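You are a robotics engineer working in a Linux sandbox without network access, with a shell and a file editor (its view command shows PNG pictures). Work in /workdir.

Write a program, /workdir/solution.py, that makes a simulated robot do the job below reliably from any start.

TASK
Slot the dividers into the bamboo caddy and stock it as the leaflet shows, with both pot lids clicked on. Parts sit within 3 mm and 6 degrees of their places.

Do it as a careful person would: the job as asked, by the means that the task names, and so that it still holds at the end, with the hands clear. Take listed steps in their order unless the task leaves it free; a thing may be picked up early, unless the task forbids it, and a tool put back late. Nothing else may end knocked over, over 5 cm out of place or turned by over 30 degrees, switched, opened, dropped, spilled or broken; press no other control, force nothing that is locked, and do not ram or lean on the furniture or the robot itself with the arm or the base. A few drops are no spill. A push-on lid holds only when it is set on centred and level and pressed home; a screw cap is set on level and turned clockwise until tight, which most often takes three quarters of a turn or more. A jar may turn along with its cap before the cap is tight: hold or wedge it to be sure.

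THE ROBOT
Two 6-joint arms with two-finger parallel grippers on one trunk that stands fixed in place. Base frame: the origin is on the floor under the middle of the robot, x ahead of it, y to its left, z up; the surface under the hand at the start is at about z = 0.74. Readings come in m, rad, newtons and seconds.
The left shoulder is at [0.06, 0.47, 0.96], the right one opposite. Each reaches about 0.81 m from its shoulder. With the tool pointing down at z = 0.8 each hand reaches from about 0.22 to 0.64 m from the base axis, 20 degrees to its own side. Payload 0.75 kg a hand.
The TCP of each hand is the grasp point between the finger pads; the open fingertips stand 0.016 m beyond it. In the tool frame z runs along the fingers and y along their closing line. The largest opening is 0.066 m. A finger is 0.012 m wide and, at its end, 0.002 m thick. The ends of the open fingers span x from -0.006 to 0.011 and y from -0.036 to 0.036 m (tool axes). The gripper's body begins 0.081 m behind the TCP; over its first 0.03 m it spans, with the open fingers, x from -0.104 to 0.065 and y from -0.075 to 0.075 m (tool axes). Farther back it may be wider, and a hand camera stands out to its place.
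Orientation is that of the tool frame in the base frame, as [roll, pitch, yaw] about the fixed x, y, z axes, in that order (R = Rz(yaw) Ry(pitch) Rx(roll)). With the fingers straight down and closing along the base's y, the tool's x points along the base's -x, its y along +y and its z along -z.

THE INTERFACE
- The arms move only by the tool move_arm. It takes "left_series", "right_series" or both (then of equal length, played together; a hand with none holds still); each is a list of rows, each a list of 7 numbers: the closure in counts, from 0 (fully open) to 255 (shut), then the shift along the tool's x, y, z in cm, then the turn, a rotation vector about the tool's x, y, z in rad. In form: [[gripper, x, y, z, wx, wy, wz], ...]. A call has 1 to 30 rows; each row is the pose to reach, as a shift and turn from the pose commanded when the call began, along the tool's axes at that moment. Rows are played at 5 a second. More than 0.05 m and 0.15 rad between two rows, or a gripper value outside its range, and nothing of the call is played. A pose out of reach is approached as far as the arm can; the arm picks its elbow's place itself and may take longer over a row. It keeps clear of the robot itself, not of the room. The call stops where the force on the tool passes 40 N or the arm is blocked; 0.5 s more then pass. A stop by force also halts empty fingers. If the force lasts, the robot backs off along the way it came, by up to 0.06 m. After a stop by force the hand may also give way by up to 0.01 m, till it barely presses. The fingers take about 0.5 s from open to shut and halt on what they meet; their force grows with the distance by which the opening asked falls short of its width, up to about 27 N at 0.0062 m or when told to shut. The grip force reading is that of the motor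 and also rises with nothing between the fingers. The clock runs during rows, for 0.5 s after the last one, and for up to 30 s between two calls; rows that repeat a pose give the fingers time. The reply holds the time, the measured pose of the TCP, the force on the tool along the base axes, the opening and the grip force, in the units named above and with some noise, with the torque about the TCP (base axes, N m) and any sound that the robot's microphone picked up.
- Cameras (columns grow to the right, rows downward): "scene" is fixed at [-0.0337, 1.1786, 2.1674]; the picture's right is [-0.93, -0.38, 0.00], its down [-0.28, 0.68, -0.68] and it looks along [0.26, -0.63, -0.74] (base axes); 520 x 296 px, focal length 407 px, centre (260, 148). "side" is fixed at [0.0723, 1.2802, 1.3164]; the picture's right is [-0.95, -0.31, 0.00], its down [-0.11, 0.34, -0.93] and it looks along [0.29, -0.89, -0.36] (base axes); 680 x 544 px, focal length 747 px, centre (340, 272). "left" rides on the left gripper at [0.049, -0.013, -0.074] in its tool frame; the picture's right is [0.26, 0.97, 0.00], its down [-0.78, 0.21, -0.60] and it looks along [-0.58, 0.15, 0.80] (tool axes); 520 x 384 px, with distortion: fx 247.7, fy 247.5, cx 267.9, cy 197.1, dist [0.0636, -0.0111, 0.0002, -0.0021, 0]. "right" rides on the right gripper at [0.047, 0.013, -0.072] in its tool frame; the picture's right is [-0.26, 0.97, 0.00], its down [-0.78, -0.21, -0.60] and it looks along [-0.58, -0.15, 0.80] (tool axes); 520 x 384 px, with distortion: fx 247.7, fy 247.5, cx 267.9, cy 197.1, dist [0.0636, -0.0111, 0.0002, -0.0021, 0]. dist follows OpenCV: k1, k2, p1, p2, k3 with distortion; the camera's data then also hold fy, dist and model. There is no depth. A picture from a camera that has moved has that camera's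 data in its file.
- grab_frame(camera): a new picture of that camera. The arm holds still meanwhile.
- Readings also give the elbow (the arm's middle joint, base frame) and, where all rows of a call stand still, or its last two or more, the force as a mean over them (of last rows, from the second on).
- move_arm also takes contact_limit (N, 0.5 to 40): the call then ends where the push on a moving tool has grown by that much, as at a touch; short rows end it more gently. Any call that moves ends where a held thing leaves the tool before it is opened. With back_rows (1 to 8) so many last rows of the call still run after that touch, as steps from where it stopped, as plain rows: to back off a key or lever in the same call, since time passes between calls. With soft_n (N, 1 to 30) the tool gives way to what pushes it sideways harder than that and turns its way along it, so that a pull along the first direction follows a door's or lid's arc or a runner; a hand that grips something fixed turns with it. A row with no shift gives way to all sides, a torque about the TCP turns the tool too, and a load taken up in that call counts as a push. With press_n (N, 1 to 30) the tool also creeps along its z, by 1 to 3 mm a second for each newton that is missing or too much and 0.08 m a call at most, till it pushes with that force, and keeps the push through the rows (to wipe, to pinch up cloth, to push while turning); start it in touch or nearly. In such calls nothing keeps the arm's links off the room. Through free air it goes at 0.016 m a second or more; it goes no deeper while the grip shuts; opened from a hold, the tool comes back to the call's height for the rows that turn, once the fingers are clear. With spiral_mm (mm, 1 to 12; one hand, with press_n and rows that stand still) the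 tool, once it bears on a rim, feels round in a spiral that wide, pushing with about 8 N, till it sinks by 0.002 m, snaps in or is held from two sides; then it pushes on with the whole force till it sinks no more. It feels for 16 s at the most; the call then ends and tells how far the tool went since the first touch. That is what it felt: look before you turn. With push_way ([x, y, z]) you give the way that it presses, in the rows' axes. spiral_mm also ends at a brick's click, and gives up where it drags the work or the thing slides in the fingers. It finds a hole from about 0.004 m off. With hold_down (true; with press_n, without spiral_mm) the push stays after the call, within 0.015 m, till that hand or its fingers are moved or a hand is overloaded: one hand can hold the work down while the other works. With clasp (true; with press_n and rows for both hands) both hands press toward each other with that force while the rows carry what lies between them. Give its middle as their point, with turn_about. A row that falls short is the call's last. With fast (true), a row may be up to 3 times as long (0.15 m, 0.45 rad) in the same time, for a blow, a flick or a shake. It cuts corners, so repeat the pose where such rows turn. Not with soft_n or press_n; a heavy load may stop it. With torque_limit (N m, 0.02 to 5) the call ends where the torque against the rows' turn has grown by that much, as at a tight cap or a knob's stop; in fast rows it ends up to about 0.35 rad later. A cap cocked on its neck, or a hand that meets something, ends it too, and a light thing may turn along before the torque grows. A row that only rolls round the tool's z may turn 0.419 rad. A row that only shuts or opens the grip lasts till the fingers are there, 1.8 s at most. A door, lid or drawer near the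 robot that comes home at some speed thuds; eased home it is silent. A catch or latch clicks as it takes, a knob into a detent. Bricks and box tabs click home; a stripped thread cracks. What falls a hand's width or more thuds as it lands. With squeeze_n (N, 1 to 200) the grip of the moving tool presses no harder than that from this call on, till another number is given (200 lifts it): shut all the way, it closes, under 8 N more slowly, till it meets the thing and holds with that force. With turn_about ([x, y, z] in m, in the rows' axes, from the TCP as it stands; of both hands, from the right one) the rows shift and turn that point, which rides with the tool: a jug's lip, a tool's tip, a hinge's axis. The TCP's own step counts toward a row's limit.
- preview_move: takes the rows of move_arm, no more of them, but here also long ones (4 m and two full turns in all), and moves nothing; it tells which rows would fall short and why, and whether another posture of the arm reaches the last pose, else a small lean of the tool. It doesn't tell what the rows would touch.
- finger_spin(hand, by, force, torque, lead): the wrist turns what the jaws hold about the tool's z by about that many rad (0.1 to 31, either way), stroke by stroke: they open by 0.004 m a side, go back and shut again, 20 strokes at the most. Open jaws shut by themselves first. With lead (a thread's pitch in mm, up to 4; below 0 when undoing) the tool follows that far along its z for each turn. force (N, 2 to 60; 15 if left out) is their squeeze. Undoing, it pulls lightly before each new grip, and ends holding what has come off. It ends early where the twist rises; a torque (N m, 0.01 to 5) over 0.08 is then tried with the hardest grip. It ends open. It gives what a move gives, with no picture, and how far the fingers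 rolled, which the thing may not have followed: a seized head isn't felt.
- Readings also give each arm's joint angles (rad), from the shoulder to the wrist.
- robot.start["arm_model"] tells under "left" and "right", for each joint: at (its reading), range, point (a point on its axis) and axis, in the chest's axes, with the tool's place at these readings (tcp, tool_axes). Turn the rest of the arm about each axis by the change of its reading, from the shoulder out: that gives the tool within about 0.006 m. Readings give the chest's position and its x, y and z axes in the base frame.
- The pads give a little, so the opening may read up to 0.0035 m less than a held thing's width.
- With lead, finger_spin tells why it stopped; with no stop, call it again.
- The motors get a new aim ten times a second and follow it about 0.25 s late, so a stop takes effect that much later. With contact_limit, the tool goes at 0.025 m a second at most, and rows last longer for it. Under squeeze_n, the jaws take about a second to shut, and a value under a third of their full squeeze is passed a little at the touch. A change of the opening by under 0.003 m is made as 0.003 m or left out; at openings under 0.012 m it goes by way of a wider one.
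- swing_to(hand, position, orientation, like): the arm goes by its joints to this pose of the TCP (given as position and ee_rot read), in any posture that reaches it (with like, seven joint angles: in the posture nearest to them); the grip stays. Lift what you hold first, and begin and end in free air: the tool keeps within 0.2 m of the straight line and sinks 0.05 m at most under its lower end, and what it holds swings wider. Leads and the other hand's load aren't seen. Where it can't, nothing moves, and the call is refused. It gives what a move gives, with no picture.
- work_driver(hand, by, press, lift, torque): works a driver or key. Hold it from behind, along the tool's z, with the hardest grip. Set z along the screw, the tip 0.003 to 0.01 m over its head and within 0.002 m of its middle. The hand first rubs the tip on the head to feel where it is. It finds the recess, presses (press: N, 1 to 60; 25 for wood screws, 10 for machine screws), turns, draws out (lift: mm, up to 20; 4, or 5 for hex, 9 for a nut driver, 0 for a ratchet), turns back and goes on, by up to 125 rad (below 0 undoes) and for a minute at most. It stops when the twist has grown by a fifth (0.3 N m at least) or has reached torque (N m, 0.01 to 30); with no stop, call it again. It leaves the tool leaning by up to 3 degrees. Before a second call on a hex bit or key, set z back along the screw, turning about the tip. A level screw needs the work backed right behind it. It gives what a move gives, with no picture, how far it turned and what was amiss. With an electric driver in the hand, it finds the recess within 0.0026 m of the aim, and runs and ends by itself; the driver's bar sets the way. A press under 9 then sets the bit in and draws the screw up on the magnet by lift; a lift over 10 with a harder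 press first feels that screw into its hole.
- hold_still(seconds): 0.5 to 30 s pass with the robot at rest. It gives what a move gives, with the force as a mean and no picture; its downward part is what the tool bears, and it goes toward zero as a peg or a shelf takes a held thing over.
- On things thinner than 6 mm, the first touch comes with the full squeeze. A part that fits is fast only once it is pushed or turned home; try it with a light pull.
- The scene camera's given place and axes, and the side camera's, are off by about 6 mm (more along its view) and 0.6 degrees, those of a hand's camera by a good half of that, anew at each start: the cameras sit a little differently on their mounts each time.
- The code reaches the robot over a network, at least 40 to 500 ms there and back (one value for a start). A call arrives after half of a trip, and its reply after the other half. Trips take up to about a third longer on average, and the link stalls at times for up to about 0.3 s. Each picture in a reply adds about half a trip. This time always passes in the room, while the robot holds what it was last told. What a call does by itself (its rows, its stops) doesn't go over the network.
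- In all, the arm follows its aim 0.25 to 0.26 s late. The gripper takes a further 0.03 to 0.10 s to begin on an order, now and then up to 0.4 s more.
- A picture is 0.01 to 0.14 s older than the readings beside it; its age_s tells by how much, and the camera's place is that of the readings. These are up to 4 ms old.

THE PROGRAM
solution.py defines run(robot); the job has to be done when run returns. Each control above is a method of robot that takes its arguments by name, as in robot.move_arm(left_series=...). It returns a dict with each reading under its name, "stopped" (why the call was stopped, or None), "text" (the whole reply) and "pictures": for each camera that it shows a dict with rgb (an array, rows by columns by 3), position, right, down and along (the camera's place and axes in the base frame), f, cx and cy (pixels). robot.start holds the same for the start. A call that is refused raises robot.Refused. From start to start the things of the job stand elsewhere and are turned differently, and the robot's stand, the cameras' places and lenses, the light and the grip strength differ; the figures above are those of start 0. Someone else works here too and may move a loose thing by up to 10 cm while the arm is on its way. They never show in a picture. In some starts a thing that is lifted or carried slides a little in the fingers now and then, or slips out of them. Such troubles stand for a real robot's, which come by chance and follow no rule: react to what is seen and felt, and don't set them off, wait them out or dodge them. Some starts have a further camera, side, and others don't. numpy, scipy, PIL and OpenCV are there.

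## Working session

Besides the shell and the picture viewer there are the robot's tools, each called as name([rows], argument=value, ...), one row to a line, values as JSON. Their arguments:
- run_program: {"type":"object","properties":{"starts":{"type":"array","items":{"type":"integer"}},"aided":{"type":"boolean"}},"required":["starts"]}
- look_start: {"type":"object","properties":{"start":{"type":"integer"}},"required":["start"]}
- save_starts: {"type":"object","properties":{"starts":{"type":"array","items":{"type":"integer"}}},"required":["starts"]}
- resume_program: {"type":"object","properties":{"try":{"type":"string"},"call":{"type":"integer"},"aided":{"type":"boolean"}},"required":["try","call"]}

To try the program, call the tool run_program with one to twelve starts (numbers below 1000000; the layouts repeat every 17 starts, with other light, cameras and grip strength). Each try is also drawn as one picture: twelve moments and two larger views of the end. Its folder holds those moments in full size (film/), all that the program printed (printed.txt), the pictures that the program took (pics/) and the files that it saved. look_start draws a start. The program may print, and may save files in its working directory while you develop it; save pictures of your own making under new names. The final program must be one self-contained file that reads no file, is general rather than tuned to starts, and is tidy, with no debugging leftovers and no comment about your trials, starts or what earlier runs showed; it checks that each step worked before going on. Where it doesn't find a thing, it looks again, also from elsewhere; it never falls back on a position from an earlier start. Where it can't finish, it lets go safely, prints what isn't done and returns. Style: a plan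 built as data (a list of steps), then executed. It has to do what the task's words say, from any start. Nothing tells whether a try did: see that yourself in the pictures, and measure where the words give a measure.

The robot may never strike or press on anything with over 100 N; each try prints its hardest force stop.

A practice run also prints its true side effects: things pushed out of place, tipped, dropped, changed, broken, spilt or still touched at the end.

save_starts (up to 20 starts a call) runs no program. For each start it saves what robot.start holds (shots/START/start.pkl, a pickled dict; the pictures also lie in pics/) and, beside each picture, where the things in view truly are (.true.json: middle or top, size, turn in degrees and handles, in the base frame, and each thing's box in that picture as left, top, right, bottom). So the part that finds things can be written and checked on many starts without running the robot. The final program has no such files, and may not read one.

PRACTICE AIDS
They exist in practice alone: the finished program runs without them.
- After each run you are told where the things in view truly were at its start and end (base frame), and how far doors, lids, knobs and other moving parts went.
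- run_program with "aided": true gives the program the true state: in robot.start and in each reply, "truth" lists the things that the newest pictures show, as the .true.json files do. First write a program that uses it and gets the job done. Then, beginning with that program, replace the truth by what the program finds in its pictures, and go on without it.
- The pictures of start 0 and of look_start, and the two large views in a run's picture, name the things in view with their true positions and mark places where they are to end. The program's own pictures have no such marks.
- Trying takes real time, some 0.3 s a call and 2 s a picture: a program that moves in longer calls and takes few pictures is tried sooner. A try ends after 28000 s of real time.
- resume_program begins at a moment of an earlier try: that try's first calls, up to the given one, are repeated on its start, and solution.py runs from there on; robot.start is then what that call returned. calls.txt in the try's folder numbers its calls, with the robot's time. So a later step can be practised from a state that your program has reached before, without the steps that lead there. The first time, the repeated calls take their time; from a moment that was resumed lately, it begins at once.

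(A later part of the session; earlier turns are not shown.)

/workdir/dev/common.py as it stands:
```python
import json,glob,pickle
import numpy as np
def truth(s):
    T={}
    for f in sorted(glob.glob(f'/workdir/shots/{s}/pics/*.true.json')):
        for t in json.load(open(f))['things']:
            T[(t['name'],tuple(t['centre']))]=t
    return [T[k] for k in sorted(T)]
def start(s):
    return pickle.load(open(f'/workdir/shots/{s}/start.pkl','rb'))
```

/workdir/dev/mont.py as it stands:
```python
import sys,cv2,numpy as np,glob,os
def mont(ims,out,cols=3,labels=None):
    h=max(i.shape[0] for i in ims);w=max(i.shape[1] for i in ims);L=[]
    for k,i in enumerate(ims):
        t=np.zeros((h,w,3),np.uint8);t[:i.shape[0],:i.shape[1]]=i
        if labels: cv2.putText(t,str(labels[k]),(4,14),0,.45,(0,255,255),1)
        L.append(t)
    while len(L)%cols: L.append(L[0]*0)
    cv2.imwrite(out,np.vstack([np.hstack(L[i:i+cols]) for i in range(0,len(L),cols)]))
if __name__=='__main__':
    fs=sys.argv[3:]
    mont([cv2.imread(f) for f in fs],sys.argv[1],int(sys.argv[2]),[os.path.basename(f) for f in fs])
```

```bash
cd /workdir && cat src/f_planning.py src/g_plan.py
```

```text
# ---------------------------------------------------------------- planning

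@dataclass(frozen=True)
class Grip:
    """How a kind of thing is held; lengths are in mm."""
    width: float
    squeeze: float   # N
    headings: int    # how many ways round the fingers can take it
    depths: tuple    # of the fingertips under the thing's top, the best first
    offsets: tuple = (0,)


GRIPS = {"divider": Grip(5, 200, 2, (13, 10), (-24, 24)), "bottle": Grip(23, 15, 24, (16.5,)),
         "box": Grip(40, 7, 4, (13, 10, 7.5), (0, -9, 9)), "pot": Grip(40, 12, 24, (14, 10)), "lid": Grip(16, 200, 24, (13.5,))}
TILTS = np.array([0, 12, 22, 30, 37, 44, 50, 56]) * DEG
FINGERTIP = np.array([(-6, 0, 16), (9, 0, 16)]) * MM
FREE_VIEW = np.array([0, -0.35])  # the way from a camera to the middle of what the fingers leave free
RISE = 0.1
ROOMY = 0.04
DETOUR = 4
PICK_PLAY, RELEASE_PLAY = 10 * MM, 4 * MM


def hand_points(opening):
    points = fingers(round(opening / MM)).skin(4 * MM)
    points = points[(points[:, Z] > -0.02) | (np.arange(len(points)) % 4 == 0)]
    return np.concatenate([points, HAND_BODY.skin(16 * MM)])


def obstacles(world, side):
    """What a hand has to keep clear of."""
    return [thing for thing in world.found() if thing.carrier != side] + world.blinds(side)


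def clearance(world, poses, points, things):
    """For each pose of some points, how far they keep from the table and some things, up to ROOMY."""
    spots = place(poses, points)
    gaps = np.minimum(spots[..., Z].min(-1) - TABLE_Z, ROOMY)
    owners, spots = np.repeat(np.arange(len(poses)), len(points)), spots.reshape(-1, 3)
    for thing in things:
        pose = world.pose(thing)
        corners = place(pose, thing.shape.corners)
        near = np.flatnonzero(spots[:, Z] < corners[:, Z].max() + ROOMY)
        for axis in (X, Y):
            own = spots[near, axis]
            near = near[(own > corners[:, axis].min() - ROOMY) & (own < corners[:, axis].max() + ROOMY)]
        np.minimum.at(gaps, owners[near], thing.shape.distance(place(inverse(pose), spots[near])))
    return gaps


def strain(joints):
    """What a posture costs: more with a nearly straight elbow or wrist, endless beyond the joints' range."""
    straight = np.maximum((60, 32) - joints[..., [2, 4]] / DEG, 0) / 17
    return np.where(((joints > JOINT_LOW) & (joints < JOINT_HIGH)).all(-1), (straight ** 2).sum(-1), np.inf)


def grasps(thing):
    """Tool poses in a thing's frame, by heading and manner, and what each manner costs. The fingers close level."""
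    grip = GRIPS[thing.kind]
    heading, tilt, spin, depth, offset = combinations(turns_of(thing), TILTS, (0, np.pi),
                                                      np.array(grip.depths) * MM, np.array(grip.offsets) * MM)
    turn = tool_turn(0, tilt, spin)
    over_tip = -place(turn, FINGERTIP)[..., Z].min(-1)
    holds = (about(Z, heading) @ along(X, offset - (over_tip - depth / 2) * np.tan(tilt))
             @ along(Z, thing.shape.height - depth + over_tip) @ turn)
    cost = (tilt / (35 * DEG)) ** 2 + (depth.max() - depth) / (5 * MM) + np.abs(offset) / (30 * MM)
    return holds.reshape(grip.headings, -1, 4, 4), cost.reshape(grip.headings, -1)


def squared_up(thing, hold):
    """A tool pose in a thing's frame, as it is once the pads have centred the thing and lie flat on it."""
    closing = unit(hold[:3, Y] * (1, 1, 0))
    closing = closing if thing.kind in ROUND else np.round(closing)
    spot = hold[:3, 3]
    return frame(spot - closing * (closing @ spot), np.cross(hold[:3, Y], closing)) @ frame(-spot) @ hold


def effort(world, side, tools, opening, thing):
    """What it costs a hand to come straight down to each of some poses, and its joints there."""
    joints = world.joints_for(side, tools)
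    above = world.joints_for(side, along(Z, RISE) @ tools)
    cost = (strain(joints) + strain(above)) / 2
    cost[np.abs(above - joints).max(-1) > 1] = np.inf
    possible = np.isfinite(cost)
    others = [other for other in world.found() + world.blinds(side)[:1] if other not in [thing] + world.riders(thing)]
    gap = clearance(world, tools[possible], hand_points(opening), others) / MM
    cost[possible] += np.where(gap > 0, (np.maximum(7 - gap, 0) / 3.5) ** 2 + (20 - np.minimum(gap, 20)) / 40, np.inf)
    return cost, joints


@dataclass
class Transfer:
    """One pick and place: the thing ends at its target, turned about its own axis by turn."""
    cost: float
    side: str = None
    grasp: np.ndarray = None
    turn: float = 0.0
    stopover: tuple = None   # carrier and pose in it, where the thing can't go straight to its place


def turns_of(thing):
    return np.arange(GRIPS[thing.kind].headings) * 2 * np.pi / GRIPS[thing.kind].headings


def transfers(world, thing, source, target):
    """The best way from one pose to another, for each turn at the target that the thing's symmetry allows."""
    grip, (holds, awkward) = GRIPS[thing.kind], grasps(thing)
    best = [Transfer(np.inf)] * grip.headings
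    for side in SIDES:
        taking, start = effort(world, side, source @ holds, grip.width * MM + PICK_PLAY, thing)
        if not np.isfinite(taking).any():
            continue
        leaving, end = effort(world, side, target @ holds, grip.width * MM + RELEASE_PLAY, thing)
        for k in range(grip.headings):
            lean = lean_of(forward(side, (start + np.roll(end, -k, 0)) / 2) @ inverse(holds))
            cost = awkward + taking + np.roll(leaving, -k, 0) + np.where(lean < 25 * DEG, (lean / (20 * DEG)) ** 2, np.inf)
            pick = np.unravel_index(cost.argmin(), cost.shape)
            if cost[pick] < best[k].cost:
                best[k] = Transfer(cost[pick], side, holds[pick], turns_of(thing)[k])
    return best


def stopovers(world, thing):
    """Free places to put a thing down on its way, as carrier and pose in it: slots of the rests, or the table."""
    if thing.kind == "divider":
        slots = [(rest, frame((0, y * MM, REST_FLOOR * MM))) for rest in world.found() if rest.kind == "rest"
                 for y in ((0,) if rest.shape is LONG_REST else (-REST_PITCH, 0, REST_PITCH))]
        return [(rest, slot) for rest, slot in slots if (rest is not thing.carrier)
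                and all(length((other.base - slot)[:3, 3]) > 0.02 for other in world.riders(rest))]
    x, y = combinations(np.arange(0.26, 0.6, 0.01), np.arange(-0.45, 0.45, 0.01))
    spots = np.column_stack([x, y, np.full(len(x), TABLE_Z + 8 * MM)])
    room = np.min([other.shape.distance(place(inverse(world.pose(other)), spots))
                   for other in world.found() if other is not thing], 0)
    far = np.hypot(x - SHOULDER[X], np.abs(y) + SHOULDER[Y]) - 2 * np.minimum(room, 0.06) + (room < 0.034)
    places = []
    while len(places) < 8 and far.min() < 1:
        best = far.argmin()
        places.append(best)
        far += length(spots - spots[best]) < 0.05
    return [(None, on_table(x[i], y[i], yaw * DEG)) for i in places for yaw in ((0, 30, 60) if thing.kind == "box" else (0,))]


def plan_transfer(world, thing, target, facing):
    """The first pick and place of the best way to a target; facing is the cost of ending turned."""
    source = world.pose(thing)
    direct = transfers(world, thing, source, target)
    turned = facing * (np.arange(len(direct)) > 0)
    costs = np.array([way.cost for way in direct]) + turned
    best, least = direct[costs.argmin()], costs.min()
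    for carrier, spot in stopovers(world, thing) if least > DETOUR + 1 else ():
        pose = world.place_on(carrier, spot)
        onward = np.array([way.cost for way in transfers(world, thing, pose, target)])
        for k, way in enumerate(transfers(world, thing, source, pose) if DETOUR + onward.min() < least else ()):
            cost = DETOUR + way.cost + (np.roll(onward, k) + turned).min()
            if cost < least:
                best, least, way.stopover = way, cost, (carrier, spot)
    if not np.isfinite(least):
        raise Trouble(f"no hand can bring the {thing.name} to its place")
    return best


def release_cost(world, thing, poses):
    """What it costs to put a thing down at each of some poses, held as it is."""
    tools = poses @ inverse(world.local(thing))
    return effort(world, thing.carrier, tools, GRIPS[thing.kind].width * MM + RELEASE_PLAY, thing)[0]


def plan_release(world, thing):
    """The easiest free place for a thing that is in a hand, as carrier and pose in it."""
    places = [(carrier, spot @ about(Z, turn)) for carrier, spot in stopovers(world, thing) for turn in turns_of(thing)]
    costs = release_cost(world, thing, np.array([world.place_on(*where) for where in places])) if places else [np.inf]
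    if not np.isfinite(np.min(costs)):
        raise Trouble(f"there is nowhere to put the {thing.name} down")
    return places[np.argmin(costs)]


def raised(world, side, joints, points, height):
    """Joints on the way straight up till the points are above a height; the wrist draws in where it has to."""
    tool = world.tool(side, joints)
    rise = max(0, height - place(tool, points)[:, Z].min())
    tools = along(Z, np.linspace(0, rise, 2 + int(rise / 0.02))) @ tool
    wrists = tools[:, :3, 3] - HAND * tools[:, :3, Z] - shoulder_of(side)
    limit = np.sqrt(max(0.592, length(wrists[0]) + 5 * MM) ** 2 - wrists[:, Z] ** 2)
    tools[:, :2, 3] -= unit(wrists[:, :2]) * np.maximum(length(wrists[:, :2]) - limit, 0)[:, None]
    return world.joints_for(side, tools)[1:] if rise else joints[None]


def route(world, side, goal, points):
    """A path of joint angles that goes up, across and down, high enough to clear everything."""
    start, best = world.joints[side], (-np.inf, None)
    far = length(np.diff(world.tool(side, np.array([start, goal]))[:, :3, 3], axis=0)[0]) + 0.1 * length(goal - start)
    wary = far > 0.12 or len(world.found()) < len(world.things)
    for height in (0, 0.82, 0.86, 0.89, 0.92, 0.96, 1.0)[2 * int(wary):]:
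        up, down = (raised(world, side, end, points, height) for end in (start, goal))
        across = world.tool(side, np.linspace(up[-1], down[-1], 4 + int(far / 0.015)))
        gap = clearance(world, across, points, obstacles(world, side)).min()
        best = max(best, (gap, [*up, *down[::-1], goal]), key=lambda option: option[0])
        if gap > min(0.03, 0.008 + 0.1 * far):
            break
    return best[1]


def sight(world, spots, eyes, things):
    """For each of some eyes, the share of some spots that none of the things hides."""
    seen = np.ones((len(spots), len(eyes)), bool)
    for thing in things:
        back = inverse(world.pose(thing))
        for own, spot in zip(seen, place(back, spots)):
            own &= thing.shape.cast(spot, place(back, eyes) - spot)[0] > 1
    return seen.mean(0)


def viewpoint(world, arm, spots, distance, azimuth, pitch, lowest=0.0):
    """Joints from which an arm's camera sees some spots past its fingers, about from a given way; or None."""
    heading, tilt, spin, farther = combinations(np.arange(12) * 30 * DEG, np.array([0, 15, 30, 45]) * DEG,
                                                np.arange(24) * 15 * DEG, (1, 1.15, 1.3, 1.5))
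    tools = tool_turn(heading, tilt, spin)
    cameras = tools @ arm.mount
    rays = cameras[:, :3, :3] @ unit(np.append(FREE_VIEW, 1))
    eyes = spots.mean(0) - distance * farther[:, None] * rays
    tools[:, :3, 3] = eyes - cameras[:, :3, 3]
    joints = world.joints_for(arm.side, tools)
    wanted = np.array([np.sin(pitch) * np.cos(azimuth), np.sin(pitch) * np.sin(azimuth), -np.cos(pitch)])
    cost = (length(rays - wanted) + 0.7 * farther + 0.3 * tilt + 0.05 * np.abs(joints - arm.joints).max(1)
            + 0.02 * strain(joints))
    wrists_apart = SIDES[arm.side] * (tools - world.tool(OTHER[arm.side]))[:, Y] @ (0, 0, -HAND, 1)
    cost[(tools[:, X, 3] < 0.17) | (length((tools[:, :3, 3] - shoulder_of(arm.side))[:, :2]) < 0.17)
         | (wrists_apart < 0.2)] = np.inf
    things, points = obstacles(world, arm.side), hand_points(FULL_OPENING)
    possible = np.flatnonzero(np.isfinite(cost))
    ahead = (spots - eyes[:, None]) @ cameras[:, :3, :3]
    framed = (np.abs(ahead[..., :2] / ahead[..., Z:] - FREE_VIEW) < (0.85, 0.33)).all(-1)
    cost[possible] -= 2 * sight(world, spots, eyes[possible], things) + 2 * framed[possible].mean(1)
    for batch in np.array_split(np.argsort(cost)[:1200], 12):
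        hand = place(tools[batch], points)
        good = (np.isfinite(cost[batch]) & (hand[..., Z].min(1) > lowest)
                & (clearance(world, tools[batch], points, things) > 0.025))
        if not any(thing.kind == "leaflet" for thing in world.found()):
            good &= (hand[..., X] - 0.6 * (hand[..., Z] - TABLE_Z)).max(1) < 0.55
        if good.any():
            return joints[batch[good.argmax()]]
    return None

# ----------------------------------------------------------------- the job

@dataclass(frozen=True)
class Step:
    """Put a part (any one whose name begins so) at x, y, z in mm and a yaw in degrees on its base."""
    part: str
    base: str
    place: tuple

    @property
    def seat(self):
        return frame(np.array(self.place[:3]) * MM, (0, 0, self.place[3] * DEG))


def cell(column, row):
    """A compartment, counted from the left as seen from the plate."""
    return (column - 2.5) * PITCH, {"front": -0.5, "back": 0.5}[row] * PITCH, FLOOR, 0


PLAN = [
    Step("long divider", "caddy", (0, 0, FLOOR, 0)),
    Step("short divider", "caddy", (-PITCH, 0, FLOOR, 90)),
    Step("short divider", "caddy", (0, 0, FLOOR, 90)),
    Step("short divider", "caddy", (PITCH, 0, FLOOR, 90)),
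    Step("shampoo", "caddy", cell(1, "back")),
    Step("conditioner", "caddy", cell(2, "back")),
    Step("shower gel", "caddy", cell(3, "back")),
    Step("lotion", "caddy", cell(4, "back")),
    Step("shower cap box", "caddy", cell(2, "front")),
    Step("bath cube box", "caddy", cell(3, "front")),
    Step("swab pot", "caddy", cell(1, "front")),
    Step("pad pot", "caddy", cell(4, "front")),
    Step("lid", "swab pot", (0, 0, 58 - PLUG, 0)),
    Step("lid", "pad pot", (0, 0, 58 - PLUG, 0)),
]
```

```bash
cd /workdir && head -c 29000 src/h_job.py
```

```text
TRIES = 8
TCP = np.eye(4)
HOVER = 4 * MM
# Standard deviations in the tool's axes: of a fresh hold, of its creeping, and of a slip.
IN_HAND = np.array([1.2 * MM, 0.2 * MM, 1.2 * MM, 0.3 * DEG, 2 * DEG, 0.15 * DEG])
CREEPING = np.array([1 * MM, 0.05 * MM, 1 * MM, 0.1 * DEG, 3 * DEG, 0.05 * DEG])
SLIPPING = np.array([5 * MM, 0.1 * MM, 5 * MM, 0.2 * DEG, 10 * DEG, 0.1 * DEG])
NUDGED = spread(1, 0, 0, 0.5)
SHOVED = spread(6, 0, 0, 4)
LET_GO = spread(1, 0.5, 1, 1.5)
IN_GROOVE = np.array([0.5 * MM, 0.3 * MM, 0.2 * MM, 0.3 * DEG, 0.1 * DEG, 0.1 * DEG])
SEARCH = np.array([(0, 0), (0, 0), (0.7, 1), (-0.7, -1), (1, -1.5), (-1, 1.5)]) * MM


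class Robot:
    """Both arms: how they get about, look and search."""

    def __init__(self, robot):
        self.world = World(make_things())
        self.named = {thing.name: thing for thing in self.world.things}
        self.arms = {side: Arm(robot, side, self.world) for side in SIDES}
        self.caddy, self.out, self.swings = self.named["caddy"], set(SIDES), itertools.count(50, 73)
        for thing in self.world.things:
            if thing.kind == "divider":
                self.world.loosen(thing, IN_REST)

    def held(self, arm):
        return next((thing for thing in self.world.things if thing.carrier == arm.side), None)

    def travel(self, arm, joints):
        points, thing = hand_points(arm.opening), self.held(arm)
        if thing:
            points = np.concatenate([points, place(self.world.local(thing), thing.shape.skin(8 * MM))])
        self.out.add(arm.side)
        arm.follow(route(self.world, arm.side, joints, points), 0.02 if thing else 0.04)
        if not arm.anchored:
            arm.anchor()

    def park(self, side):
        if side in self.out:
            self.travel(self.arms[side], backward(side, frame((0.27, 0.5 * SIDES[side], 1.05)) @ tool_turn(0, 0)))
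            self.out.remove(side)

    def rise(self, arm, height):
        arm.reach(along(Z, height) @ self.world.tool(arm.side), TCP, learn=False)

    def look(self, arm, *watched):
        """Take a picture and measure what it shows, the watched things even if they have jumped.

        Gives the share of edges found, for each thing in view.
        """
        world, view = self.world, arm.picture()
        edge_on = [thing for thing in world.things if thing.kind == "divider" and thing.carrier == arm.side]
        support = world.measure(view, [thing for thing in world.found() if thing.kind != "leaflet" and thing not in edge_on])
        for thing in watched:
            if support.get(thing, 1) < 0.62:
                jump = (SLIPPING, inverse(world.local(thing))) if thing.carrier in SIDES else (SHOVED,)
                support[thing] = world.refit(view, thing, support[thing], *jump)
        return support

    def face(self, side, spots, distance, swing, pitch, lowest=0.0):
        """Aim a camera at some spots, swung aside from the way the arm reaches to them. Gives the arm, if it can."""
        arm, spots = self.arms[side], np.atleast_2d(spots)
        away = spots.mean(0) - shoulder_of(side)
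        joints = viewpoint(self.world, arm, spots, distance, np.arctan2(away[Y], away[X]) + swing, pitch, lowest)
        if joints is None or self.held(arm):
            return None
        self.travel(arm, joints)
        if arm.counts:
            arm.set_fingers(FULL_OPENING)
        return arm

    def pictures(self, side, shots, lowest):
        """Pictures for a list of (spots, distance, swing, pitch)."""
        self.park(OTHER[side])
        return [arm.picture() for shot in shots if (arm := self.face(side, *shot, lowest))]

    def idle(self):
        return [side for side in SIDES if not self.held(self.arms[side])]

    def sweep(self):
        """Pictures of the table from well above everything, from other sides each time."""
        views, swing = [], next(self.swings) * DEG
        for side in self.idle():
            spots = [np.array([x, y * SIDES[side], 0.76]) for y in (0.42, 0.12) for x in (0.32, 0.58)]
            views += self.pictures(side, [(spot, 0.38, turn, 25 * DEG) for turn, order in ((swing, 1), (-swing, -1))
                                          for spot in spots[::order]], 0.92)
        return views

    def survey(self):
        """Calibrate both arms and find everything."""
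        world, views = self.world, []
        for arm in self.arms.values():
            arm.aim = backward(arm.side, along(Z, 0.03) @ forward(arm.side, arm.joints))
            arm.anchor()
        for _ in range(3):
            views += self.sweep()
            for side in SIDES:
                world.find_fingers([view for view in views if view.side == side])
            if not world.knows(self.caddy):
                views += self.find_caddy(views)
            missing = [thing for thing in world.things if thing.base is None and world.knows(self.caddy)]
            for thing in sorted(missing, key=lambda thing: thing.kind in ("rest", "lid")):
                identify(world, thing, views)
            if len(world.found()) == len(world.things):
                return
        if not world.knows(self.caddy):
            raise Trouble("the caddy isn't found")

    def find_caddy(self, views):
        """Find the leaflet and the caddy, and calibrate on the caddy from nearby. Gives the new pictures."""
        world, close = self.world, []
        for thing in (self.caddy, self.named["leaflet"]):
            guess(world, thing, views)
        if world.knows(self.caddy):
            middle = world.pose(self.caddy)[:3, 3] + (0, 0, 0.02)
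            for side in list(SIDES)[::-1]:
                close += self.pictures(side, [(middle, 0.22, swing * DEG, 30 * DEG) for swing in (-120, -45, 45, 120)], 0.87)
            if not calibrate(world, self.caddy, views + close):
                self.caddy.base = None
            elif plate_ahead(world, self.caddy, views + close) < 0:
                world.turn(self.caddy, np.pi)
            guess(world, self.named["leaflet"], views + close)
        return close

    def search(self, thing):
        """Look for a thing: round where it was last, then all over the table."""
        world, views = self.world, []
        if thing.last is not None:
            spot = np.append(thing.last[:2, 3], TABLE_Z + 0.03)
            side = min(self.idle(), key=lambda side: length(spot - shoulder_of(side)))
            for _ in range(2):
                swings = sorted(wrap(next(self.swings) * DEG) for _ in range(4))
                views += self.pictures(side, [(spot, 0.33, swing, 25 * DEG) for swing in swings], 0.9)
                if identify(world, thing, views, spot, 0.18):
                    return
        if not identify(world, thing, views + self.sweep()):
            raise Trouble(f"the {thing.name} isn't found")

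    def expect(self, thing, support):
        """Make sure that a picture showed a thing; else it counts as lost, or the rest that it stands in does."""
        if support.get(thing, 0) < SEEN:
            self.world.lose(thing.carrier if getattr(thing.carrier, "kind", None) == "rest" else thing)
            raise Trouble(f"the {thing.name} isn't where it was")

    def pick(self, arm, thing, grasp):
        world, grip = self.world, GRIPS[thing.kind]

        def over(height):
            return along(Z, height) @ world.pose(thing) @ grasp

        self.park(OTHER[arm.side])
        self.travel(arm, world.joints_for(arm.side, over(0.07)))
        arm.set_fingers(grip.width * MM + PICK_PLAY + 6 * MM)
        watched = thing.carrier if getattr(thing.carrier, "kind", None) == "rest" else thing
        world.loosen(watched, NUDGED)
        self.expect(thing, self.look(arm, watched))
        arm.reach(over(0.026), TCP)
        world.loosen(watched, NUDGED)
        self.expect(thing, self.look(arm, watched))
        arm.set_fingers(grip.width * MM + PICK_PLAY)
        arm.reach(over(0.016), TCP)
        arm.trim(over(0.012), TCP, spread(1.5, 4, 1.5, 1.5), HOVER)
        for height in (0.006, 0):
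            arm.reach(over(height), TCP)
        arm.set_fingers(0, grip.squeeze)
        if not -min(4.5, grip.width / 2) * MM < arm.opening - grip.width * MM < 2.5 * MM:
            arm.set_fingers(grip.width * MM + PICK_PLAY)
            world.loosen(watched, SHOVED)
            raise Trouble(f"the fingers missed the {thing.name}")
        hold = inverse(world.pose(thing)) @ world.tool(arm.side)
        world.put(thing, world.tool(arm.side) @ inverse(squared_up(thing, hold)), IN_HAND, arm.side, hold)
        self.rise(arm, 0.02)

    def recover(self):
        """After trouble: see what the hands still hold, and lift them clear."""
        for arm in self.arms.values():
            thing = self.held(arm)
            if thing and arm.opening < GRIPS[thing.kind].width * MM / 2:
                self.world.lose(thing)
            if self.world.tool(arm.side)[Z, 3] < 0.88:
                self.rise(arm, 0.05)
            if not arm.anchored:
                arm.anchor()


class Placing:
    """Putting down a held thing at a seat on a base, or on the table, while the other hand's camera watches."""

    def __init__(self, robot, thing, base, seat):
        self.robot, self.world, self.thing, self.base, self.seat = robot, robot.world, thing, base, seat
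        self.arm = self.watcher = robot.arms[thing.carrier]
        self.snug, self.snaps = thing.kind in ("divider", "lid"), self.arm.snaps
        self.entry = 0 if base is None else base.shape.height - seat[Z, 3]
        half = thing.shape.high[X]
        self.limits = {"divider": np.array([1.5 * MM, 0.6 * MM, 3.5 * MM, 1.2 * DEG, 2 * MM / half, 0.6 * MM / half]),
                       "lid": spread(0.5, 3.5, 1.2, 10)}.get(thing.kind, spread(1.2, 3.5, 1.5, 1.5))

    def goal(self, height=0.0):
        return along(Z, height) @ self.world.place_on(self.base, self.seat)

    def hold(self):
        return self.world.local(self.thing)

    def lower(self, height, learn=False):
        return self.arm.reach(self.goal(height), self.hold(), self.limits, 3 * MM, learn)

    def foot_heights(self):
        """How high the corners of the thing's foot are above its seat."""
        corners = self.thing.shape.corners
        return place(inverse(self.goal()) @ self.world.pose(self.thing), corners[corners[:, Z] < 0.1 * MM])[:, Z]

    def watch(self, *arms):
        """Measure the thing and its base anew, as either may have given way."""
        below = [thing for thing in dict.fromkeys((self.robot.caddy, self.base)) if self.base]
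        self.world.loosen(self.thing, CREEPING, inverse(self.hold()))
        for thing in below:
            self.world.loosen(thing, NUDGED)
        supports = [self.robot.look(arm, *below[-1:], self.thing) for arm in dict.fromkeys(arms)]
        return {thing: max(support.get(thing, 0) for support in supports) for thing in below + [self.thing]}

    def approach(self):
        shape = self.thing.shape
        corners = shape.middle + 0.45 * (shape.high - shape.low) * np.column_stack(combinations(*[(-1, 1)] * 3))
        self.robot.park(OTHER[self.arm.side])
        self.robot.travel(self.arm, self.world.joints_for(self.arm.side, self.goal(self.entry + 0.022) @ inverse(self.hold())))
        spots = place(self.goal(self.entry + HOVER), corners)
        self.watcher = self.robot.face(OTHER[self.arm.side], spots, 0.19, 0, 45 * DEG) or self.arm
        support = self.watch(self.arm, self.watcher)
        if self.base:
            self.robot.expect(self.base if self.base.kind == "rest" else self.robot.caddy, support)
        if not np.isfinite(release_cost(self.world, self.thing, self.goal()[None])[0]):
            raise Trouble(f"the {self.thing.name} has slid too far in the fingers")

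    def enter(self):
        """Get the thing's foot past the rim, trying a little to the side where it catches."""
        for aside in SEARCH:
            self.lower(self.entry + HOVER + 3 * MM, learn=True)
            for _ in range(3):
                crossing = self.goal(self.entry - MM) @ frame((*aside, 0))
                self.arm.trim(crossing, self.hold(), self.limits, HOVER + MM)
                before = inverse(self.goal()) @ self.world.pose(self.thing)
                if self.snug:
                    self.watch(self.watcher)
                change = step_of(inverse(before) @ inverse(self.goal()) @ self.world.pose(self.thing))
                if length(change / self.limits) < 0.9:
                    break
            self.arm.dip(self.foot_heights().max() - self.entry + 4 * MM, self.hold())
            if self.thing.kind != "lid":
                self.lower(self.entry - 9 * MM)
            self.watch(self.watcher)
            if self.snapped() or self.foot_heights().max() < self.entry - (1 if self.thing.kind == "lid" else 4) * MM:
                return
            self.lower(self.entry + 0.012)
            self.watch(self.arm, self.watcher)
        raise Trouble(f"the {self.thing.name} doesn't go in")

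    def set_down(self):
        """Lower the thing till it stands, and again if it then stands high or off its middle."""
        for height in (18 * MM, 9 * MM) if self.snug else (10 * MM,):
            if self.base is None or height < self.entry - 0.012:
                self.lower(height)
                if self.snug:
                    self.watch(self.watcher)
        for _ in range(4):
            self.lower(-1.5 * MM)
            self.watch(self.watcher)
            miss = step_of(inverse(self.goal()) @ self.world.pose(self.thing))
            if self.base is None or miss[Z] < 2.5 * MM and (self.snug or length(miss[:2]) < 1.4 * MM):
                return
            self.lower(miss[Z] + 6 * MM)
        if miss[Z] > 2.5 * MM:
            raise Trouble(f"the {self.thing.name} sticks on its way down")

    def snapped(self):
        return self.arm.snaps > self.snaps

    def click_on(self):
        """Press a lid home; where it doesn't snap, let it settle level between the fingers and press again."""
        for force in (28, 32, 34):
            if not self.snapped():
                self.arm.press(self.hold(), force)
            if self.snapped():
                return
            self.arm.set_fingers(self.arm.opening + RELEASE_PLAY)
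            self.arm.set_fingers(0, GRIPS["lid"].squeeze)
            self.watch(self.watcher)
            if self.foot_heights().min() > 5 * MM:
                break
        raise Trouble(f"the {self.thing.name} doesn't click on")

    def let_go(self):
        """Open the fingers and lift them. Grooves and pots leave what sits in them no choice of place."""
        world, thing = self.world, self.thing
        pose, doubt = (self.goal(), IN_GROOVE) if self.snug and self.base else (world.pose(thing), LET_GO)
        self.arm.set_fingers(GRIPS[thing.kind].width * MM + RELEASE_PLAY)
        world.put(thing, pose, doubt, self.base)
        self.robot.rise(self.arm, 0.025)
        self.arm.set_fingers(FULL_OPENING)
        if self.base:
            world.loosen(self.base, NUDGED)
        for arm in dict.fromkeys((self.arm, self.watcher)):
            self.robot.look(arm)

    def run(self):
        self.approach()
        try:
            if self.base:
                self.enter()
            self.click_on() if self.base and self.thing.kind == "lid" else self.set_down()
        except Trouble:
            if not self.snapped():
                raise
        self.let_go()


class Job:
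    """Carries out steps of the plan, each till the pictures show it done."""

    def __init__(self, robot):
        self.robot, self.world, self.parts = robot, robot.world, {}

    def part_for(self, step):
        """The thing that a step is about; of several alike, the nearest."""
        if step not in self.parts:
            target = self.world.place_on(self.robot.named[step.base], step.seat)
            spare = [thing for thing in self.world.things
                     if thing.name.startswith(step.part) and thing not in self.parts.values()]
            self.parts[step] = min(spare, key=lambda thing: length((self.world.pose(thing) - target)[:3, 3])
                                   if self.world.knows(thing) else np.inf)
        return self.parts[step]

    def done(self, step):
        thing = self.parts.get(step)
        if thing is None or thing.carrier is not self.robot.named[step.base]:
            return False
        pose = inverse(step.seat) @ self.world.local(thing)
        turned = 0 if thing.kind in ROUND else abs(wrap(yaw_of(pose), YAW_PERIOD[thing.kind] * DEG))
        return length(pose[:3, 3]) < 2.3 * MM and max(lean_of(pose), turned) < 5 * DEG

    def locate(self, thing):
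        """Search for a thing that is lost, or for what it stands in."""
        if not self.world.knows(thing):
            self.robot.search(thing) if thing.base is None else self.locate(thing.carrier)

    def advance(self, step, troubles):
        """Bring a step's part to its place, or a stage nearer to it."""
        world, base = self.world, self.robot.named[step.base]
        self.locate(base)
        thing = self.part_for(step)
        self.locate(thing)
        target = world.place_on(base, step.seat)
        if thing.carrier in SIDES:
            costs = release_cost(world, thing, target @ about(Z, turns_of(thing)))
            again = troubles % 2 and np.isfinite(costs.min())
            carrier, seat = (base, step.seat @ about(Z, turns_of(thing)[costs.argmin()])) if again else plan_release(world, thing)
        else:
            way = plan_transfer(world, thing, target, 0)
            carrier, seat = way.stopover or (base, step.seat)
            seat = seat @ about(Z, way.turn)
            self.robot.pick(self.robot.arms[way.side], thing, way.grasp)
        Placing(self.robot, thing, carrier, seat).run()

    def carry_out(self, step):
        troubles = 0
        for _ in range(TRIES):
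            if self.done(step):
                return
            try:
                self.advance(step, troubles)
            except Trouble as trouble:
                print(f"Trying again, as {trouble}.")
                troubles += 1
                self.robot.recover()
        if not self.done(step):
            raise Trouble(f"the {step.part} could not be put in its place")

    def inspect(self):
        """Measure the stocked caddy anew, from several sides. Tells whether every step still holds."""
        world, caddy = self.world, self.robot.caddy
        stock = [thing for thing in world.riders(caddy) if thing.kind not in ("divider", "lid")]
        for thing in [caddy] + stock:
            world.loosen(thing, NUDGED)
        spots, supports = place(world.pose(caddy), np.array([(x, 0, 0.06) for x in (-0.08, 0, 0.08)])), []
        for side in SIDES:
            self.robot.park(OTHER[side])
            for swing in (-100, 0, 100):
                if arm := self.robot.face(side, spots, 0.18, swing * DEG, 25 * DEG):
                    supports.append(self.robot.look(arm, caddy))
        for thing in stock:
            if max(support.get(part, 0) for support in supports for part in [thing] + world.riders(thing)) < SEEN:
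                world.lose(thing)
        return all(map(self.done, PLAN))

    def leave(self):
        """Put down whatever is still held, and take the hands clear."""
        for side, arm in self.robot.arms.items():
            try:
                if thing := self.robot.held(arm):
                    Placing(self.robot, thing, *plan_release(self.world, thing)).run()
                self.robot.park(side)
            except Trouble as trouble:
                print(f"The {side} hand stays where it is, as {trouble}.")
                arm.set_fingers(FULL_OPENING)


def run(robot):
    job = Job(Robot(robot))
    try:
        job.robot.survey()
        for _ in range(3):
            for step in PLAN:
                job.carry_out(step)
            if job.inspect():
                break
    except Trouble as trouble:
        print(f"Stopping, as {trouble}.")
    job.leave()
    undone = [f"{step.part} on the {step.base}" for step in PLAN if not job.done(step)]
    print("Not done: " + ", ".join(undone) if undone else "The caddy is stocked and both lids are clicked on.")
```

```bash
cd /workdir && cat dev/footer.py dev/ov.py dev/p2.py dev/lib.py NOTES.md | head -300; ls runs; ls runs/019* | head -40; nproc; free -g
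```

```text
# ======== dev footer
import pickle,time,traceback,sys,os,builtins
np.set_printoptions(precision=1,suppress=True,linewidth=200,formatter={'float':lambda x:'%.1f'%x})
_log=open('log.txt','w');_S={'n':0,'calls':0,'truth':None,'t':0,'goal':None};_M=[]
def L(*a): builtins.print(*a,file=_log,flush=True)
def print(*a): L('##',*a);builtins.print(str(a[0]).replace('Trying again, as the','T:')[:60])
class _R:
    def __init__(s,r): s.r=r;s.start=r.start;s.Refused=r.Refused
    def __getattr__(s,n):
        def f(**k):
            r=getattr(s.r,n)(**k);_S['calls']+=1;_S['t']=r.get('time',_S['t'])
            if n!='grab_frame': _S['last']=r
            else: _S['truth']=r.get('truth')
            x=[l for l in r['text'].split('\n') if not any(l.startswith(p) for p in('time','left_','right_','chest','left ','right ','stops so far'))]
            if x and n!='grab_frame': L('   text:',*x)
            return r
        return f
def _f(T): s=step_of(T);return np.r_[s[:3]/MM,s[3:]/DEG]
def _wrap(c,n,after=None,before=None):
    o=getattr(c,n)
    def f(s,*a,**k):
        b=before(s,*a,**k) if before else None
        r=o(s,*a,**k)
        if after: after(s,r,b,*a,**k)
        return r
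    setattr(c,n,f)
def _snap(w): return w.state.copy(),w.cov.copy(),[(t.base,t.carrier.name if isinstance(t.carrier,Thing) else t.carrier) for t in w.things],dict(w.joints),dict(w.pictured)
_AL={'caddy':'bamboo caddy','shampoo':'mini shampoo','conditioner':'mini conditioner','shower gel':'mini shower gel','lotion':'mini lotion','pad pot':'cotton pad pot','lid':'pot lid','long rest':'slotted rest','short rest':'slotted rest'}
def _true(w,t):
    K=_S['truth'];K=K['things'] if isinstance(K,dict) else K or []
    n=t.name.rstrip(' 123');c=[k for k in K if k['name']==_AL.get(n,n)];m=place(w.pose(t),t.shape.middle[None])[0]
    if c: k=min(c,key=lambda k:length(k['centre']-m));return k,(m-k['centre'])/MM
def _short(n): return n.replace('divider','d').replace(' ','')
def _saveview(v,b,w):
    _S['n']+=1;os.makedirs('ov',exist_ok=True);d=dict(v.__dict__);d['rgb']=v.rgb.astype(np.float16);d['hand']=_open(v);d['blinds']=[b.base for b in v.blinds]+[w.openings[OTHER[v.side]]]
    pickle.dump((d,b,_snap(w)),open('ov/%03d.pkl'%_S['n'],'wb'))
def _open(v): return 2*np.abs(v.hand.shape.solids[0].corners[0,1])
def _look(j,r,b,arm,*a,**k):
    v=_S['view'];w=j.world;f=_S.get('focus');_saveview(v,b,w);o=[]
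    if f and w.knows(f):
        if _S['goal']:
            base,seat=_S['goal'];o+=['| rel',_f(inverse(w.place_on(base,seat))@w.pose(f))]
        if f.carrier in SIDES: o+=['hand',_f(inverse(w.local(f))@f.base)[[0,1,2,4]]*-1]
        x=_true(w,f)
        if x: o+=['| err',x[1],'tilt',x[0]['tilt'],'z',np.array(x[0]['foot_top_z'])/MM-740]
    L('  look',_S['n'],arm.side[0],' '.join('%s=%d'%(_short(t.name),100*x) for t,x in r.items() if t is f or x<.45),*o)
_wrap(Arm,'picture',lambda a,r,b:_S.update(view=r))
_wrap(Robot,'look',_look,lambda j,*a,**k:_snap(j.world))
def _F(a): return np.array(_S['last'][a.side+'_contact_force']).round().astype(int)
_wrap(Arm,'reach',lambda a,r,b,pose,*x,**k:L('    reach z=%.1f'%((pose[2,3]-TABLE_Z)/MM),np.r_[r[:3]/MM,r[3:]/DEG],'F',_F(a)))
_wrap(Arm,'trim',lambda a,r,b,*x,**k:L('    trim',_S['calls']-b),lambda *a,**k:_S['calls'])
_wrap(Arm,'dip',lambda a,r,b,d,*x,**k:L('    dip %.1f went %.1f'%(d/MM,(b-forward(a.side,a.joints)[2,3])/MM),_F(a)),lambda a,*x,**k:forward(a.side,a.joints)[2,3])
_wrap(Arm,'press',lambda a,r,b,*x,**k:L('    press',len(_M)-b[1],*['%s %s'%((forward(a.side,m[1])[:3,3]-b[0])/MM,m[3]) for m in _M[b[1]:][-3:]]),lambda a,*x,**k:(forward(a.side,a.joints)[:3,3],len(_M)))
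_wrap(Arm,'follow',lambda a,r,b,path,pace,learn=True:_M.append((a.side,b,path[-1],a.joints.copy(),a.aim.copy(),a.way.copy(),learn,len(path),pace)),lambda a,*x,**k:a.joints.copy())
_wrap(Arm,'play',lambda a,r,b,*x,**k:_M.append((a.side,a.joints.copy(),a.aim.copy(),_S['last'][a.side+'_contact_force'],_S['last'][a.side+'_moment'])))
_wrap(Arm,'set_fingers',lambda a,r,b,o,*x:o or L('    fingers -> %.1f'%(a.opening/MM),_S['last'][a.side+'_finger_force']))
def _pick0(j,arm,t,g): _S['focus']=t;_S['goal']=None;L('PICK',t.name,arm.side,'tilt %d'%(lean_of(g@about(X,np.pi))/DEG+.5),'^' if g[2,0]>.01 else 'v',g[:3,3]/MM,'call',_S['calls'],'t',_S['t'])
_wrap(Robot,'pick',None,_pick0)
def _place0(p): t,b,s=p.thing,p.base,p.seat;_S['goal']=b,s;L('PLACE',t.name,b and b.name,s[:3,3]/MM,'call',_S['calls'])
_wrap(Placing,'run',None,_place0)
_wrap(Robot,'search',lambda j,r,b,t:L('  found',j.world.pose(t)[:3,3]/MM,'call',_S['calls']),lambda j,t:L('SEARCH',t.name,'call',_S['calls']))
_wrap(Robot,'survey',lambda j,r,b:L('SURVEY missing',[t.name for t in j.world.things if not j.world.knows(t)],'call',_S['calls']))
_wrap(World,'refit',lambda w,r,b,v,t,s,*a:r>s and L('    refit',_short(t.name),'%d->%d'%(100*s,100*r)))
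_wrap(Robot,'__init__',lambda j,r,b,x:pickle.dump({s:a.mount for s,a in j.arms.items()},open('mounts.pkl','wb')))
def _rep(j,r,b):
    w=j.world;L('INSPECT',r,'call',_S['calls']);K=_S['truth']
    for st in PLAN:
        t=j.parts.get(st)
        if t and w.knows(t) and t.kind!='divider': L('   ',t.name,_f(inverse(st.seat)@w.local(t)))
_wrap(Job,'inspect',_rep,lambda j:_S.update(focus=None))
_run=run
def run(robot):
    t0=time.time()
    try: _run(_R(robot))
    except Exception: L(traceback.format_exc()[-900:]);builtins.print(traceback.format_exc()[-200:])
    pickle.dump(_M,open('moves.pkl','wb'))
    builtins.print('calls',_S['calls'],'clock',_S['t'],'cpu',round(time.process_time()),'wall',round(time.time()-t0))
from lib import *
def restore(w,snap):
    w.state,w.cov=snap[0].copy(),snap[1].copy();T={t.name:t for t in w.things}
    for t,(b,c) in zip(w.things,snap[2]): t.base=b;t.carrier=T.get(c,c)
    w.joints,w.pictured=dict(snap[3]),dict(snap[4]);return T
def getlook(run,n,after=True):
    d,b,a=pickle.load(open(glob.glob(f'/workdir/runs/{run}*/ov/{n:03d}.pkl')[0],'rb'));v=View.__new__(View);v.__dict__.update(d);v.rgb=v.rgb.astype(np.float32)
    v.hand=Thing("fingers","fingers","hand",fingers(round(d['hand']/MM,1)),base=np.eye(4),carrier=v.side)
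    B=d['blinds'];v.blinds=[Thing('robot','robot','hand',sh,base=x) for sh,x in zip((PLATFORM,HAND_BODY,fingers(round(B[3]/MM))),B)]
    w=World(make_things());T=restore(w,a if after else b);return w,T,v
if __name__=='__main__':
    run=sys.argv[1];k=float(os.environ.get('K',1));ims=[];N=list(map(int,sys.argv[2:]));box=eval(os.environ.get('BOX','0,520,0,384'))
    for n in N:
        w,T,v=getlook(run,n);im=draw(w,v,None,k,130) if not os.environ.get('RAW') else cv2.resize(np.clip(v.rgb[...,::-1]*130,0,255).astype(np.uint8),None,fx=k,fy=k,interpolation=cv2.INTER_CUBIC)
        x0,x1,y0,y1=(int(b*k) for b in box);ims.append(im[y0:y1,x0:x1])
    mont(ims,'/workdir/pics/a.png',min(len(N),max(1,int(1900/ims[0].shape[1]))),N)
from lib import *
import common
def layout(s):
    K=common.truth(s);w=World(make_things());T={t.name:t for t in w.things};used=[]
    for sd in SIDES: w.joints[sd]=backward(sd,frame((0.27,0.5*SIDES[sd],1.05))@tool_turn(0,0));w.openings[sd]=.066
    for t in w.things:
        if t.kind in('divider','leaflet'): continue
        n={'long rest':'long divider','short rest':'short divider'}.get(t.name,tname(t));c=[k for k in K if k['name']==n and id(k) not in used]
        if not c: print('missing',s,n);continue
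        if t.kind=='rest': p=np.mean([k['centre'] for k in c],0)
        else: p=c[0]['centre'];used.append(id(c[0]))
        w.put(t,on_table(p[0],p[1],c[0]['yaw']*DEG),ON_TABLE*0)
    return w,T
def steps(w,T):
    done=[]
    for st in dict.fromkeys(PLAN):
        tg=w.place_on(T[st.base],st.seat);t=min([t for t in w.things if t.name.startswith(st.part) and t not in done and w.knows(t)],key=lambda t:length((w.pose(t)-tg)[:3,3]),default=None)
        if t is None: continue
        yield st,t,tg
        done.append(t);w.put(t,tg,ON_TABLE*0,T[st.base])
if __name__=='__main__':
  for s in map(int,sys.argv[1:]):
    w,T=layout(s);o=[];t0=time.time()
    for st,t,tg in steps(w,T):
        if os.environ.get('KIND',t.kind)!=t.kind: continue
        H,aw=grasps(t);g=GRIPS[t.kind];R=[]
        for pose,play in((w.pose(t),PICK_PLAY),(tg,RELEASE_PLAY)):
            R.append(min((effort(w,sd,pose@H,g.width*MM+play,t)[0]+aw).min() for sd in SIDES))
        o.append('%s %.1f/%.1f'%(t.name[:3],*R))
    print(s,w.pose(T['caddy'])[:2,3],round(yaw_of(w.pose(T['caddy']))/DEG),' '.join(o))
import sys,pickle,time,glob,os
sys.path.insert(0,'/workdir/dev')
for _f in sorted(glob.glob('/workdir/src/*.py')): exec(compile(open(_f).read(),_f,'exec'))
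from mont import mont
np.set_printoptions(precision=2,suppress=True,linewidth=170)
ALIAS={'caddy':'bamboo caddy','shampoo':'mini shampoo','conditioner':'mini conditioner','shower gel':'mini shower gel','lotion':'mini lotion','pad pot':'cotton pad pot','lid':'pot lid','long rest':'slotted rest','short rest':'slotted rest'}
def tname(t): n=t.name.rstrip(' 123');return ALIAS.get(n,n)
def tpose(k): return frame([*k['centre'][:2],k['foot_top_z'][0]],(0,0,k['yaw']*DEG))
def nearest(K,t,pose):
    c=[k for k in K if k['name']==tname(t)]
    return min(c,key=lambda k:length(np.array(k['centre'][:2])-pose[:2,3])) if c else None
def load(s,run='008'):
    L,K=pickle.load(open(f'/workdir/runs/{run}_start{s}/log.pkl','rb'));M={l[1]:l[2] for l in L if l[0]=='mount'};V=[]
    for l in L:
        if l[0]=='pic': v=View(l[1],l[3],M[l[1]],.066,[Thing('robot','robot','hand',PLATFORM,base=on_table(0,0))]);v.tag=l[2];V.append(v)
    return V,K
def draw(w,v,things=None,k=1,gain=120):
    im=cv2.resize(np.clip(v.rgb[...,::-1]*gain,0,255).astype(np.uint8),None,fx=k,fy=k,interpolation=cv2.INTER_CUBIC)
    hand=v.hand;back=inverse(w.camera(v))
    poses=w.scene(v)
    for t in things or w.found()+[hand]:
        e=Edges(v,t,poses,back[:3,Z],np.zeros((6,6)))
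        if e.count:
            e.match(np.zeros(6),0)
            for p,g in zip(e.pixel,e.weight.sum(1)): cv2.circle(im,tuple(((p+.5)*k-.5).round().astype(int).tolist()),0 if k<3 else 1,(0,255,0) if g>.34 else (0,0,255),-1)
    return im
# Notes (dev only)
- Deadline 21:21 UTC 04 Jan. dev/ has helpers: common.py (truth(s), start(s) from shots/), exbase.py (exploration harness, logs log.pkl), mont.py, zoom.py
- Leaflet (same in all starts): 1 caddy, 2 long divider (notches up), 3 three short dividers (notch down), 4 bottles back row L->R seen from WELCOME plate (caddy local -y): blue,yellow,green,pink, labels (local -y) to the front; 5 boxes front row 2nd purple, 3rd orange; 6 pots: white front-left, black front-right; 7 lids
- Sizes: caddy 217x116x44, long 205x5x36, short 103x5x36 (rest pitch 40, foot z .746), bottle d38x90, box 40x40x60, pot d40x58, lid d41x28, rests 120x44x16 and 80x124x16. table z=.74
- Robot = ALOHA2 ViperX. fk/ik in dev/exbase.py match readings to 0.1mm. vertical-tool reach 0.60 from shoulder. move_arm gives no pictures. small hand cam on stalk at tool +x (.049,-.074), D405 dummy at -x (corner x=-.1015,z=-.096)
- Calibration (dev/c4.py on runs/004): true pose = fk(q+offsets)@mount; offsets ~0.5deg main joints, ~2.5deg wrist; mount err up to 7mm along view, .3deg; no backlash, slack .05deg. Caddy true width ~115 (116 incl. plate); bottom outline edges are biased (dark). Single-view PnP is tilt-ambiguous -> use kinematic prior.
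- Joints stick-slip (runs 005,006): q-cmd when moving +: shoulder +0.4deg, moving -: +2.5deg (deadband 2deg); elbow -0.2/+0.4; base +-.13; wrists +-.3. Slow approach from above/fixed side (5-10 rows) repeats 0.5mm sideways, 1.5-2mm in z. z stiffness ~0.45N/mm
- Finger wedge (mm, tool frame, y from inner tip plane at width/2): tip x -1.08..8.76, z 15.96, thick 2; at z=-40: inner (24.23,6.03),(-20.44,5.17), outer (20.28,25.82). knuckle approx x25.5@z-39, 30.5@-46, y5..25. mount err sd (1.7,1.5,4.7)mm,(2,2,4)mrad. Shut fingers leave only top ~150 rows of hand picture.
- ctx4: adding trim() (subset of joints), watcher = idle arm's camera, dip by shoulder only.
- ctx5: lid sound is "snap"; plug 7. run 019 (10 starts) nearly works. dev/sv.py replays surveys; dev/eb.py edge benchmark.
002_start0
003_start0
004_start2
005_start0
006_start0
006_start1
007_start0
008_start0
008_start10
008_start15
008_start3
008_start4
008_start5
008_start7
009_start9
010_start9
011_start9
012_start9
013_start9
014_start9
015_start9
016_start9
017_start2
017_start9
018_start2
018_start9
019_start0
019_start1
019_start10
019_start12
019_start2
019_start3
019_start5
019_start6
019_start7
019_start8
runs/019_start0:
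calls.txt
film
film.png
log.txt
mounts.pkl
moves.pkl
ov
pics
printed.txt
solution.py

runs/019_start1:
calls.txt
film
film.png
log.txt
mounts.pkl
moves.pkl
ov
pics
printed.txt
solution.py

runs/019_start10:
calls.txt
film
film.png
log.txt
mounts.pkl
moves.pkl
ov
pics
printed.txt
solution.py

runs/019_start12:
calls.txt
film
film.png
2
               total        used        free      shared  buff/cache   available
Mem:               3           0           3           0           0           3
Swap:              0           0           0
```

```bash
cd /workdir && for s in 0 1 2 3 5 6 7 8 10 12; do echo "== $s"; grep -E "^##|^INSPECT|^SEARCH" runs/019_start$s/log.txt | cut -c1-170 | head -14; done; du -sh runs; df -h . | tail -1
```

```text
== 0
## Trying again, as the left arm was stopped: stopped in row 3 (left hand): the force on the tool passed its limit at 40 N (the readings are from after the stop); the com
INSPECT False call 792
## Trying again, as the swab pot sticks on its way down.
## Trying again, as the pad pot isn't where it was.
SEARCH pad pot call 861
## Trying again, as the pad pot isn't found.
SEARCH pad pot call 917
## Trying again, as the pad pot isn't found.
SEARCH pad pot call 970
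## Trying again, as the pad pot isn't found.
SEARCH pad pot call 1025
## Trying again, as the pad pot isn't found.
SEARCH pad pot call 1081
## Trying again, as the pad pot isn't found.
== 1
## Trying again, as the bath cube box isn't where it was.
SEARCH bath cube box call 409
INSPECT False call 662
## Trying again, as the swab pot isn't where it was.
SEARCH swab pot call 705
## Trying again, as the swab pot isn't found.
SEARCH swab pot call 759
## Trying again, as the swab pot isn't found.
SEARCH swab pot call 812
## Trying again, as the swab pot isn't found.
SEARCH swab pot call 866
## Trying again, as the swab pot isn't found.
SEARCH swab pot call 922
## Trying again, as the swab pot isn't found.
== 2
## Trying again, as the lid 1 isn't where it was.
SEARCH lid 1 call 545
INSPECT False call 679
## Trying again, as the pad pot isn't where it was.
SEARCH pad pot call 805
## Trying again, as the pad pot isn't found.
SEARCH pad pot call 860
## Trying again, as the pad pot isn't found.
SEARCH pad pot call 914
## Trying again, as the pad pot isn't found.
SEARCH pad pot call 969
## Trying again, as the pad pot isn't found.
SEARCH pad pot call 1028
## Trying again, as the pad pot isn't found.
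== 3
## Trying again, as the short divider 1 sticks on its way down.
## Trying again, as the short divider 1 doesn't go in.
## Trying again, as no hand can bring the bath cube box to its place.
## Trying again, as no hand can bring the bath cube box to its place.
## Trying again, as no hand can bring the bath cube box to its place.
## Trying again, as no hand can bring the bath cube box to its place.
## Trying again, as no hand can bring the bath cube box to its place.
## Trying again, as no hand can bring the bath cube box to its place.
## Trying again, as no hand can bring the bath cube box to its place.
## Trying again, as no hand can bring the bath cube box to its place.
## Stopping, as the bath cube box could not be put in its place.
## Not done: lotion on the caddy, bath cube box on the caddy, swab pot on the caddy, pad pot on the caddy, lid on the swab pot, lid on the pad pot
== 5
INSPECT False call 661
## Trying again, as the pad pot isn't where it was.
SEARCH pad pot call 733
## Trying again, as the pad pot isn't found.
SEARCH pad pot call 792
## Trying again, as the pad pot isn't found.
SEARCH pad pot call 846
## Trying again, as the pad pot isn't found.
SEARCH pad pot call 902
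## Trying again, as the pad pot isn't found.
SEARCH pad pot call 958
## Trying again, as the pad pot isn't found.
SEARCH pad pot call 1014
## Trying again, as the pad pot isn't found.
== 6
## Trying again, as the bath cube box isn't where it was.
SEARCH bath cube box call 476
INSPECT False call 718
INSPECT True call 770
## The caddy is stocked and both lids are clicked on.
== 7
INSPECT False call 645
## Trying again, as the swab pot isn't where it was.
SEARCH swab pot call 651
## Trying again, as the swab pot isn't found.
SEARCH swab pot call 705
## Trying again, as the swab pot isn't found.
SEARCH swab pot call 758
## Trying again, as the swab pot isn't found.
SEARCH swab pot call 812
## Trying again, as the swab pot isn't found.
SEARCH swab pot call 866
## Trying again, as the swab pot isn't found.
SEARCH swab pot call 920
## Trying again, as the swab pot isn't found.
== 8
## Trying again, as the pad pot sticks on its way down.
INSPECT False call 731
## Trying again, as the swab pot isn't where it was.
SEARCH swab pot call 737
## Trying again, as the swab pot isn't found.
SEARCH swab pot call 790
## Trying again, as the swab pot isn't found.
SEARCH swab pot call 844
## Trying again, as the swab pot isn't found.
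SEARCH swab pot call 898
## Trying again, as the swab pot isn't found.
SEARCH swab pot call 953
## Trying again, as the swab pot isn't found.
SEARCH swab pot call 1008
== 10
INSPECT True call 737
## The caddy is stocked and both lids are clicked on.
== 12
## Trying again, as no hand can bring the shower cap box to its place.
## Trying again, as no hand can bring the shower cap box to its place.
## Trying again, as no hand can bring the shower cap box to its place.
## Trying again, as no hand can bring the shower cap box to its place.
## Trying again, as no hand can bring the shower cap box to its place.
## Trying again, as no hand can bring the shower cap box to its place.
## Trying again, as no hand can bring the shower cap box to its place.
## Trying again, as no hand can bring the shower cap box to its place.
## Stopping, as the shower cap box could not be put in its place.
## Not done: shower cap box on the caddy, bath cube box on the caddy, swab pot on the caddy, pad pot on the caddy, lid on the swab pot, lid on the pad pot
5.2G	runs
/dev/vda        252G  6.8G   75G   9% /
```

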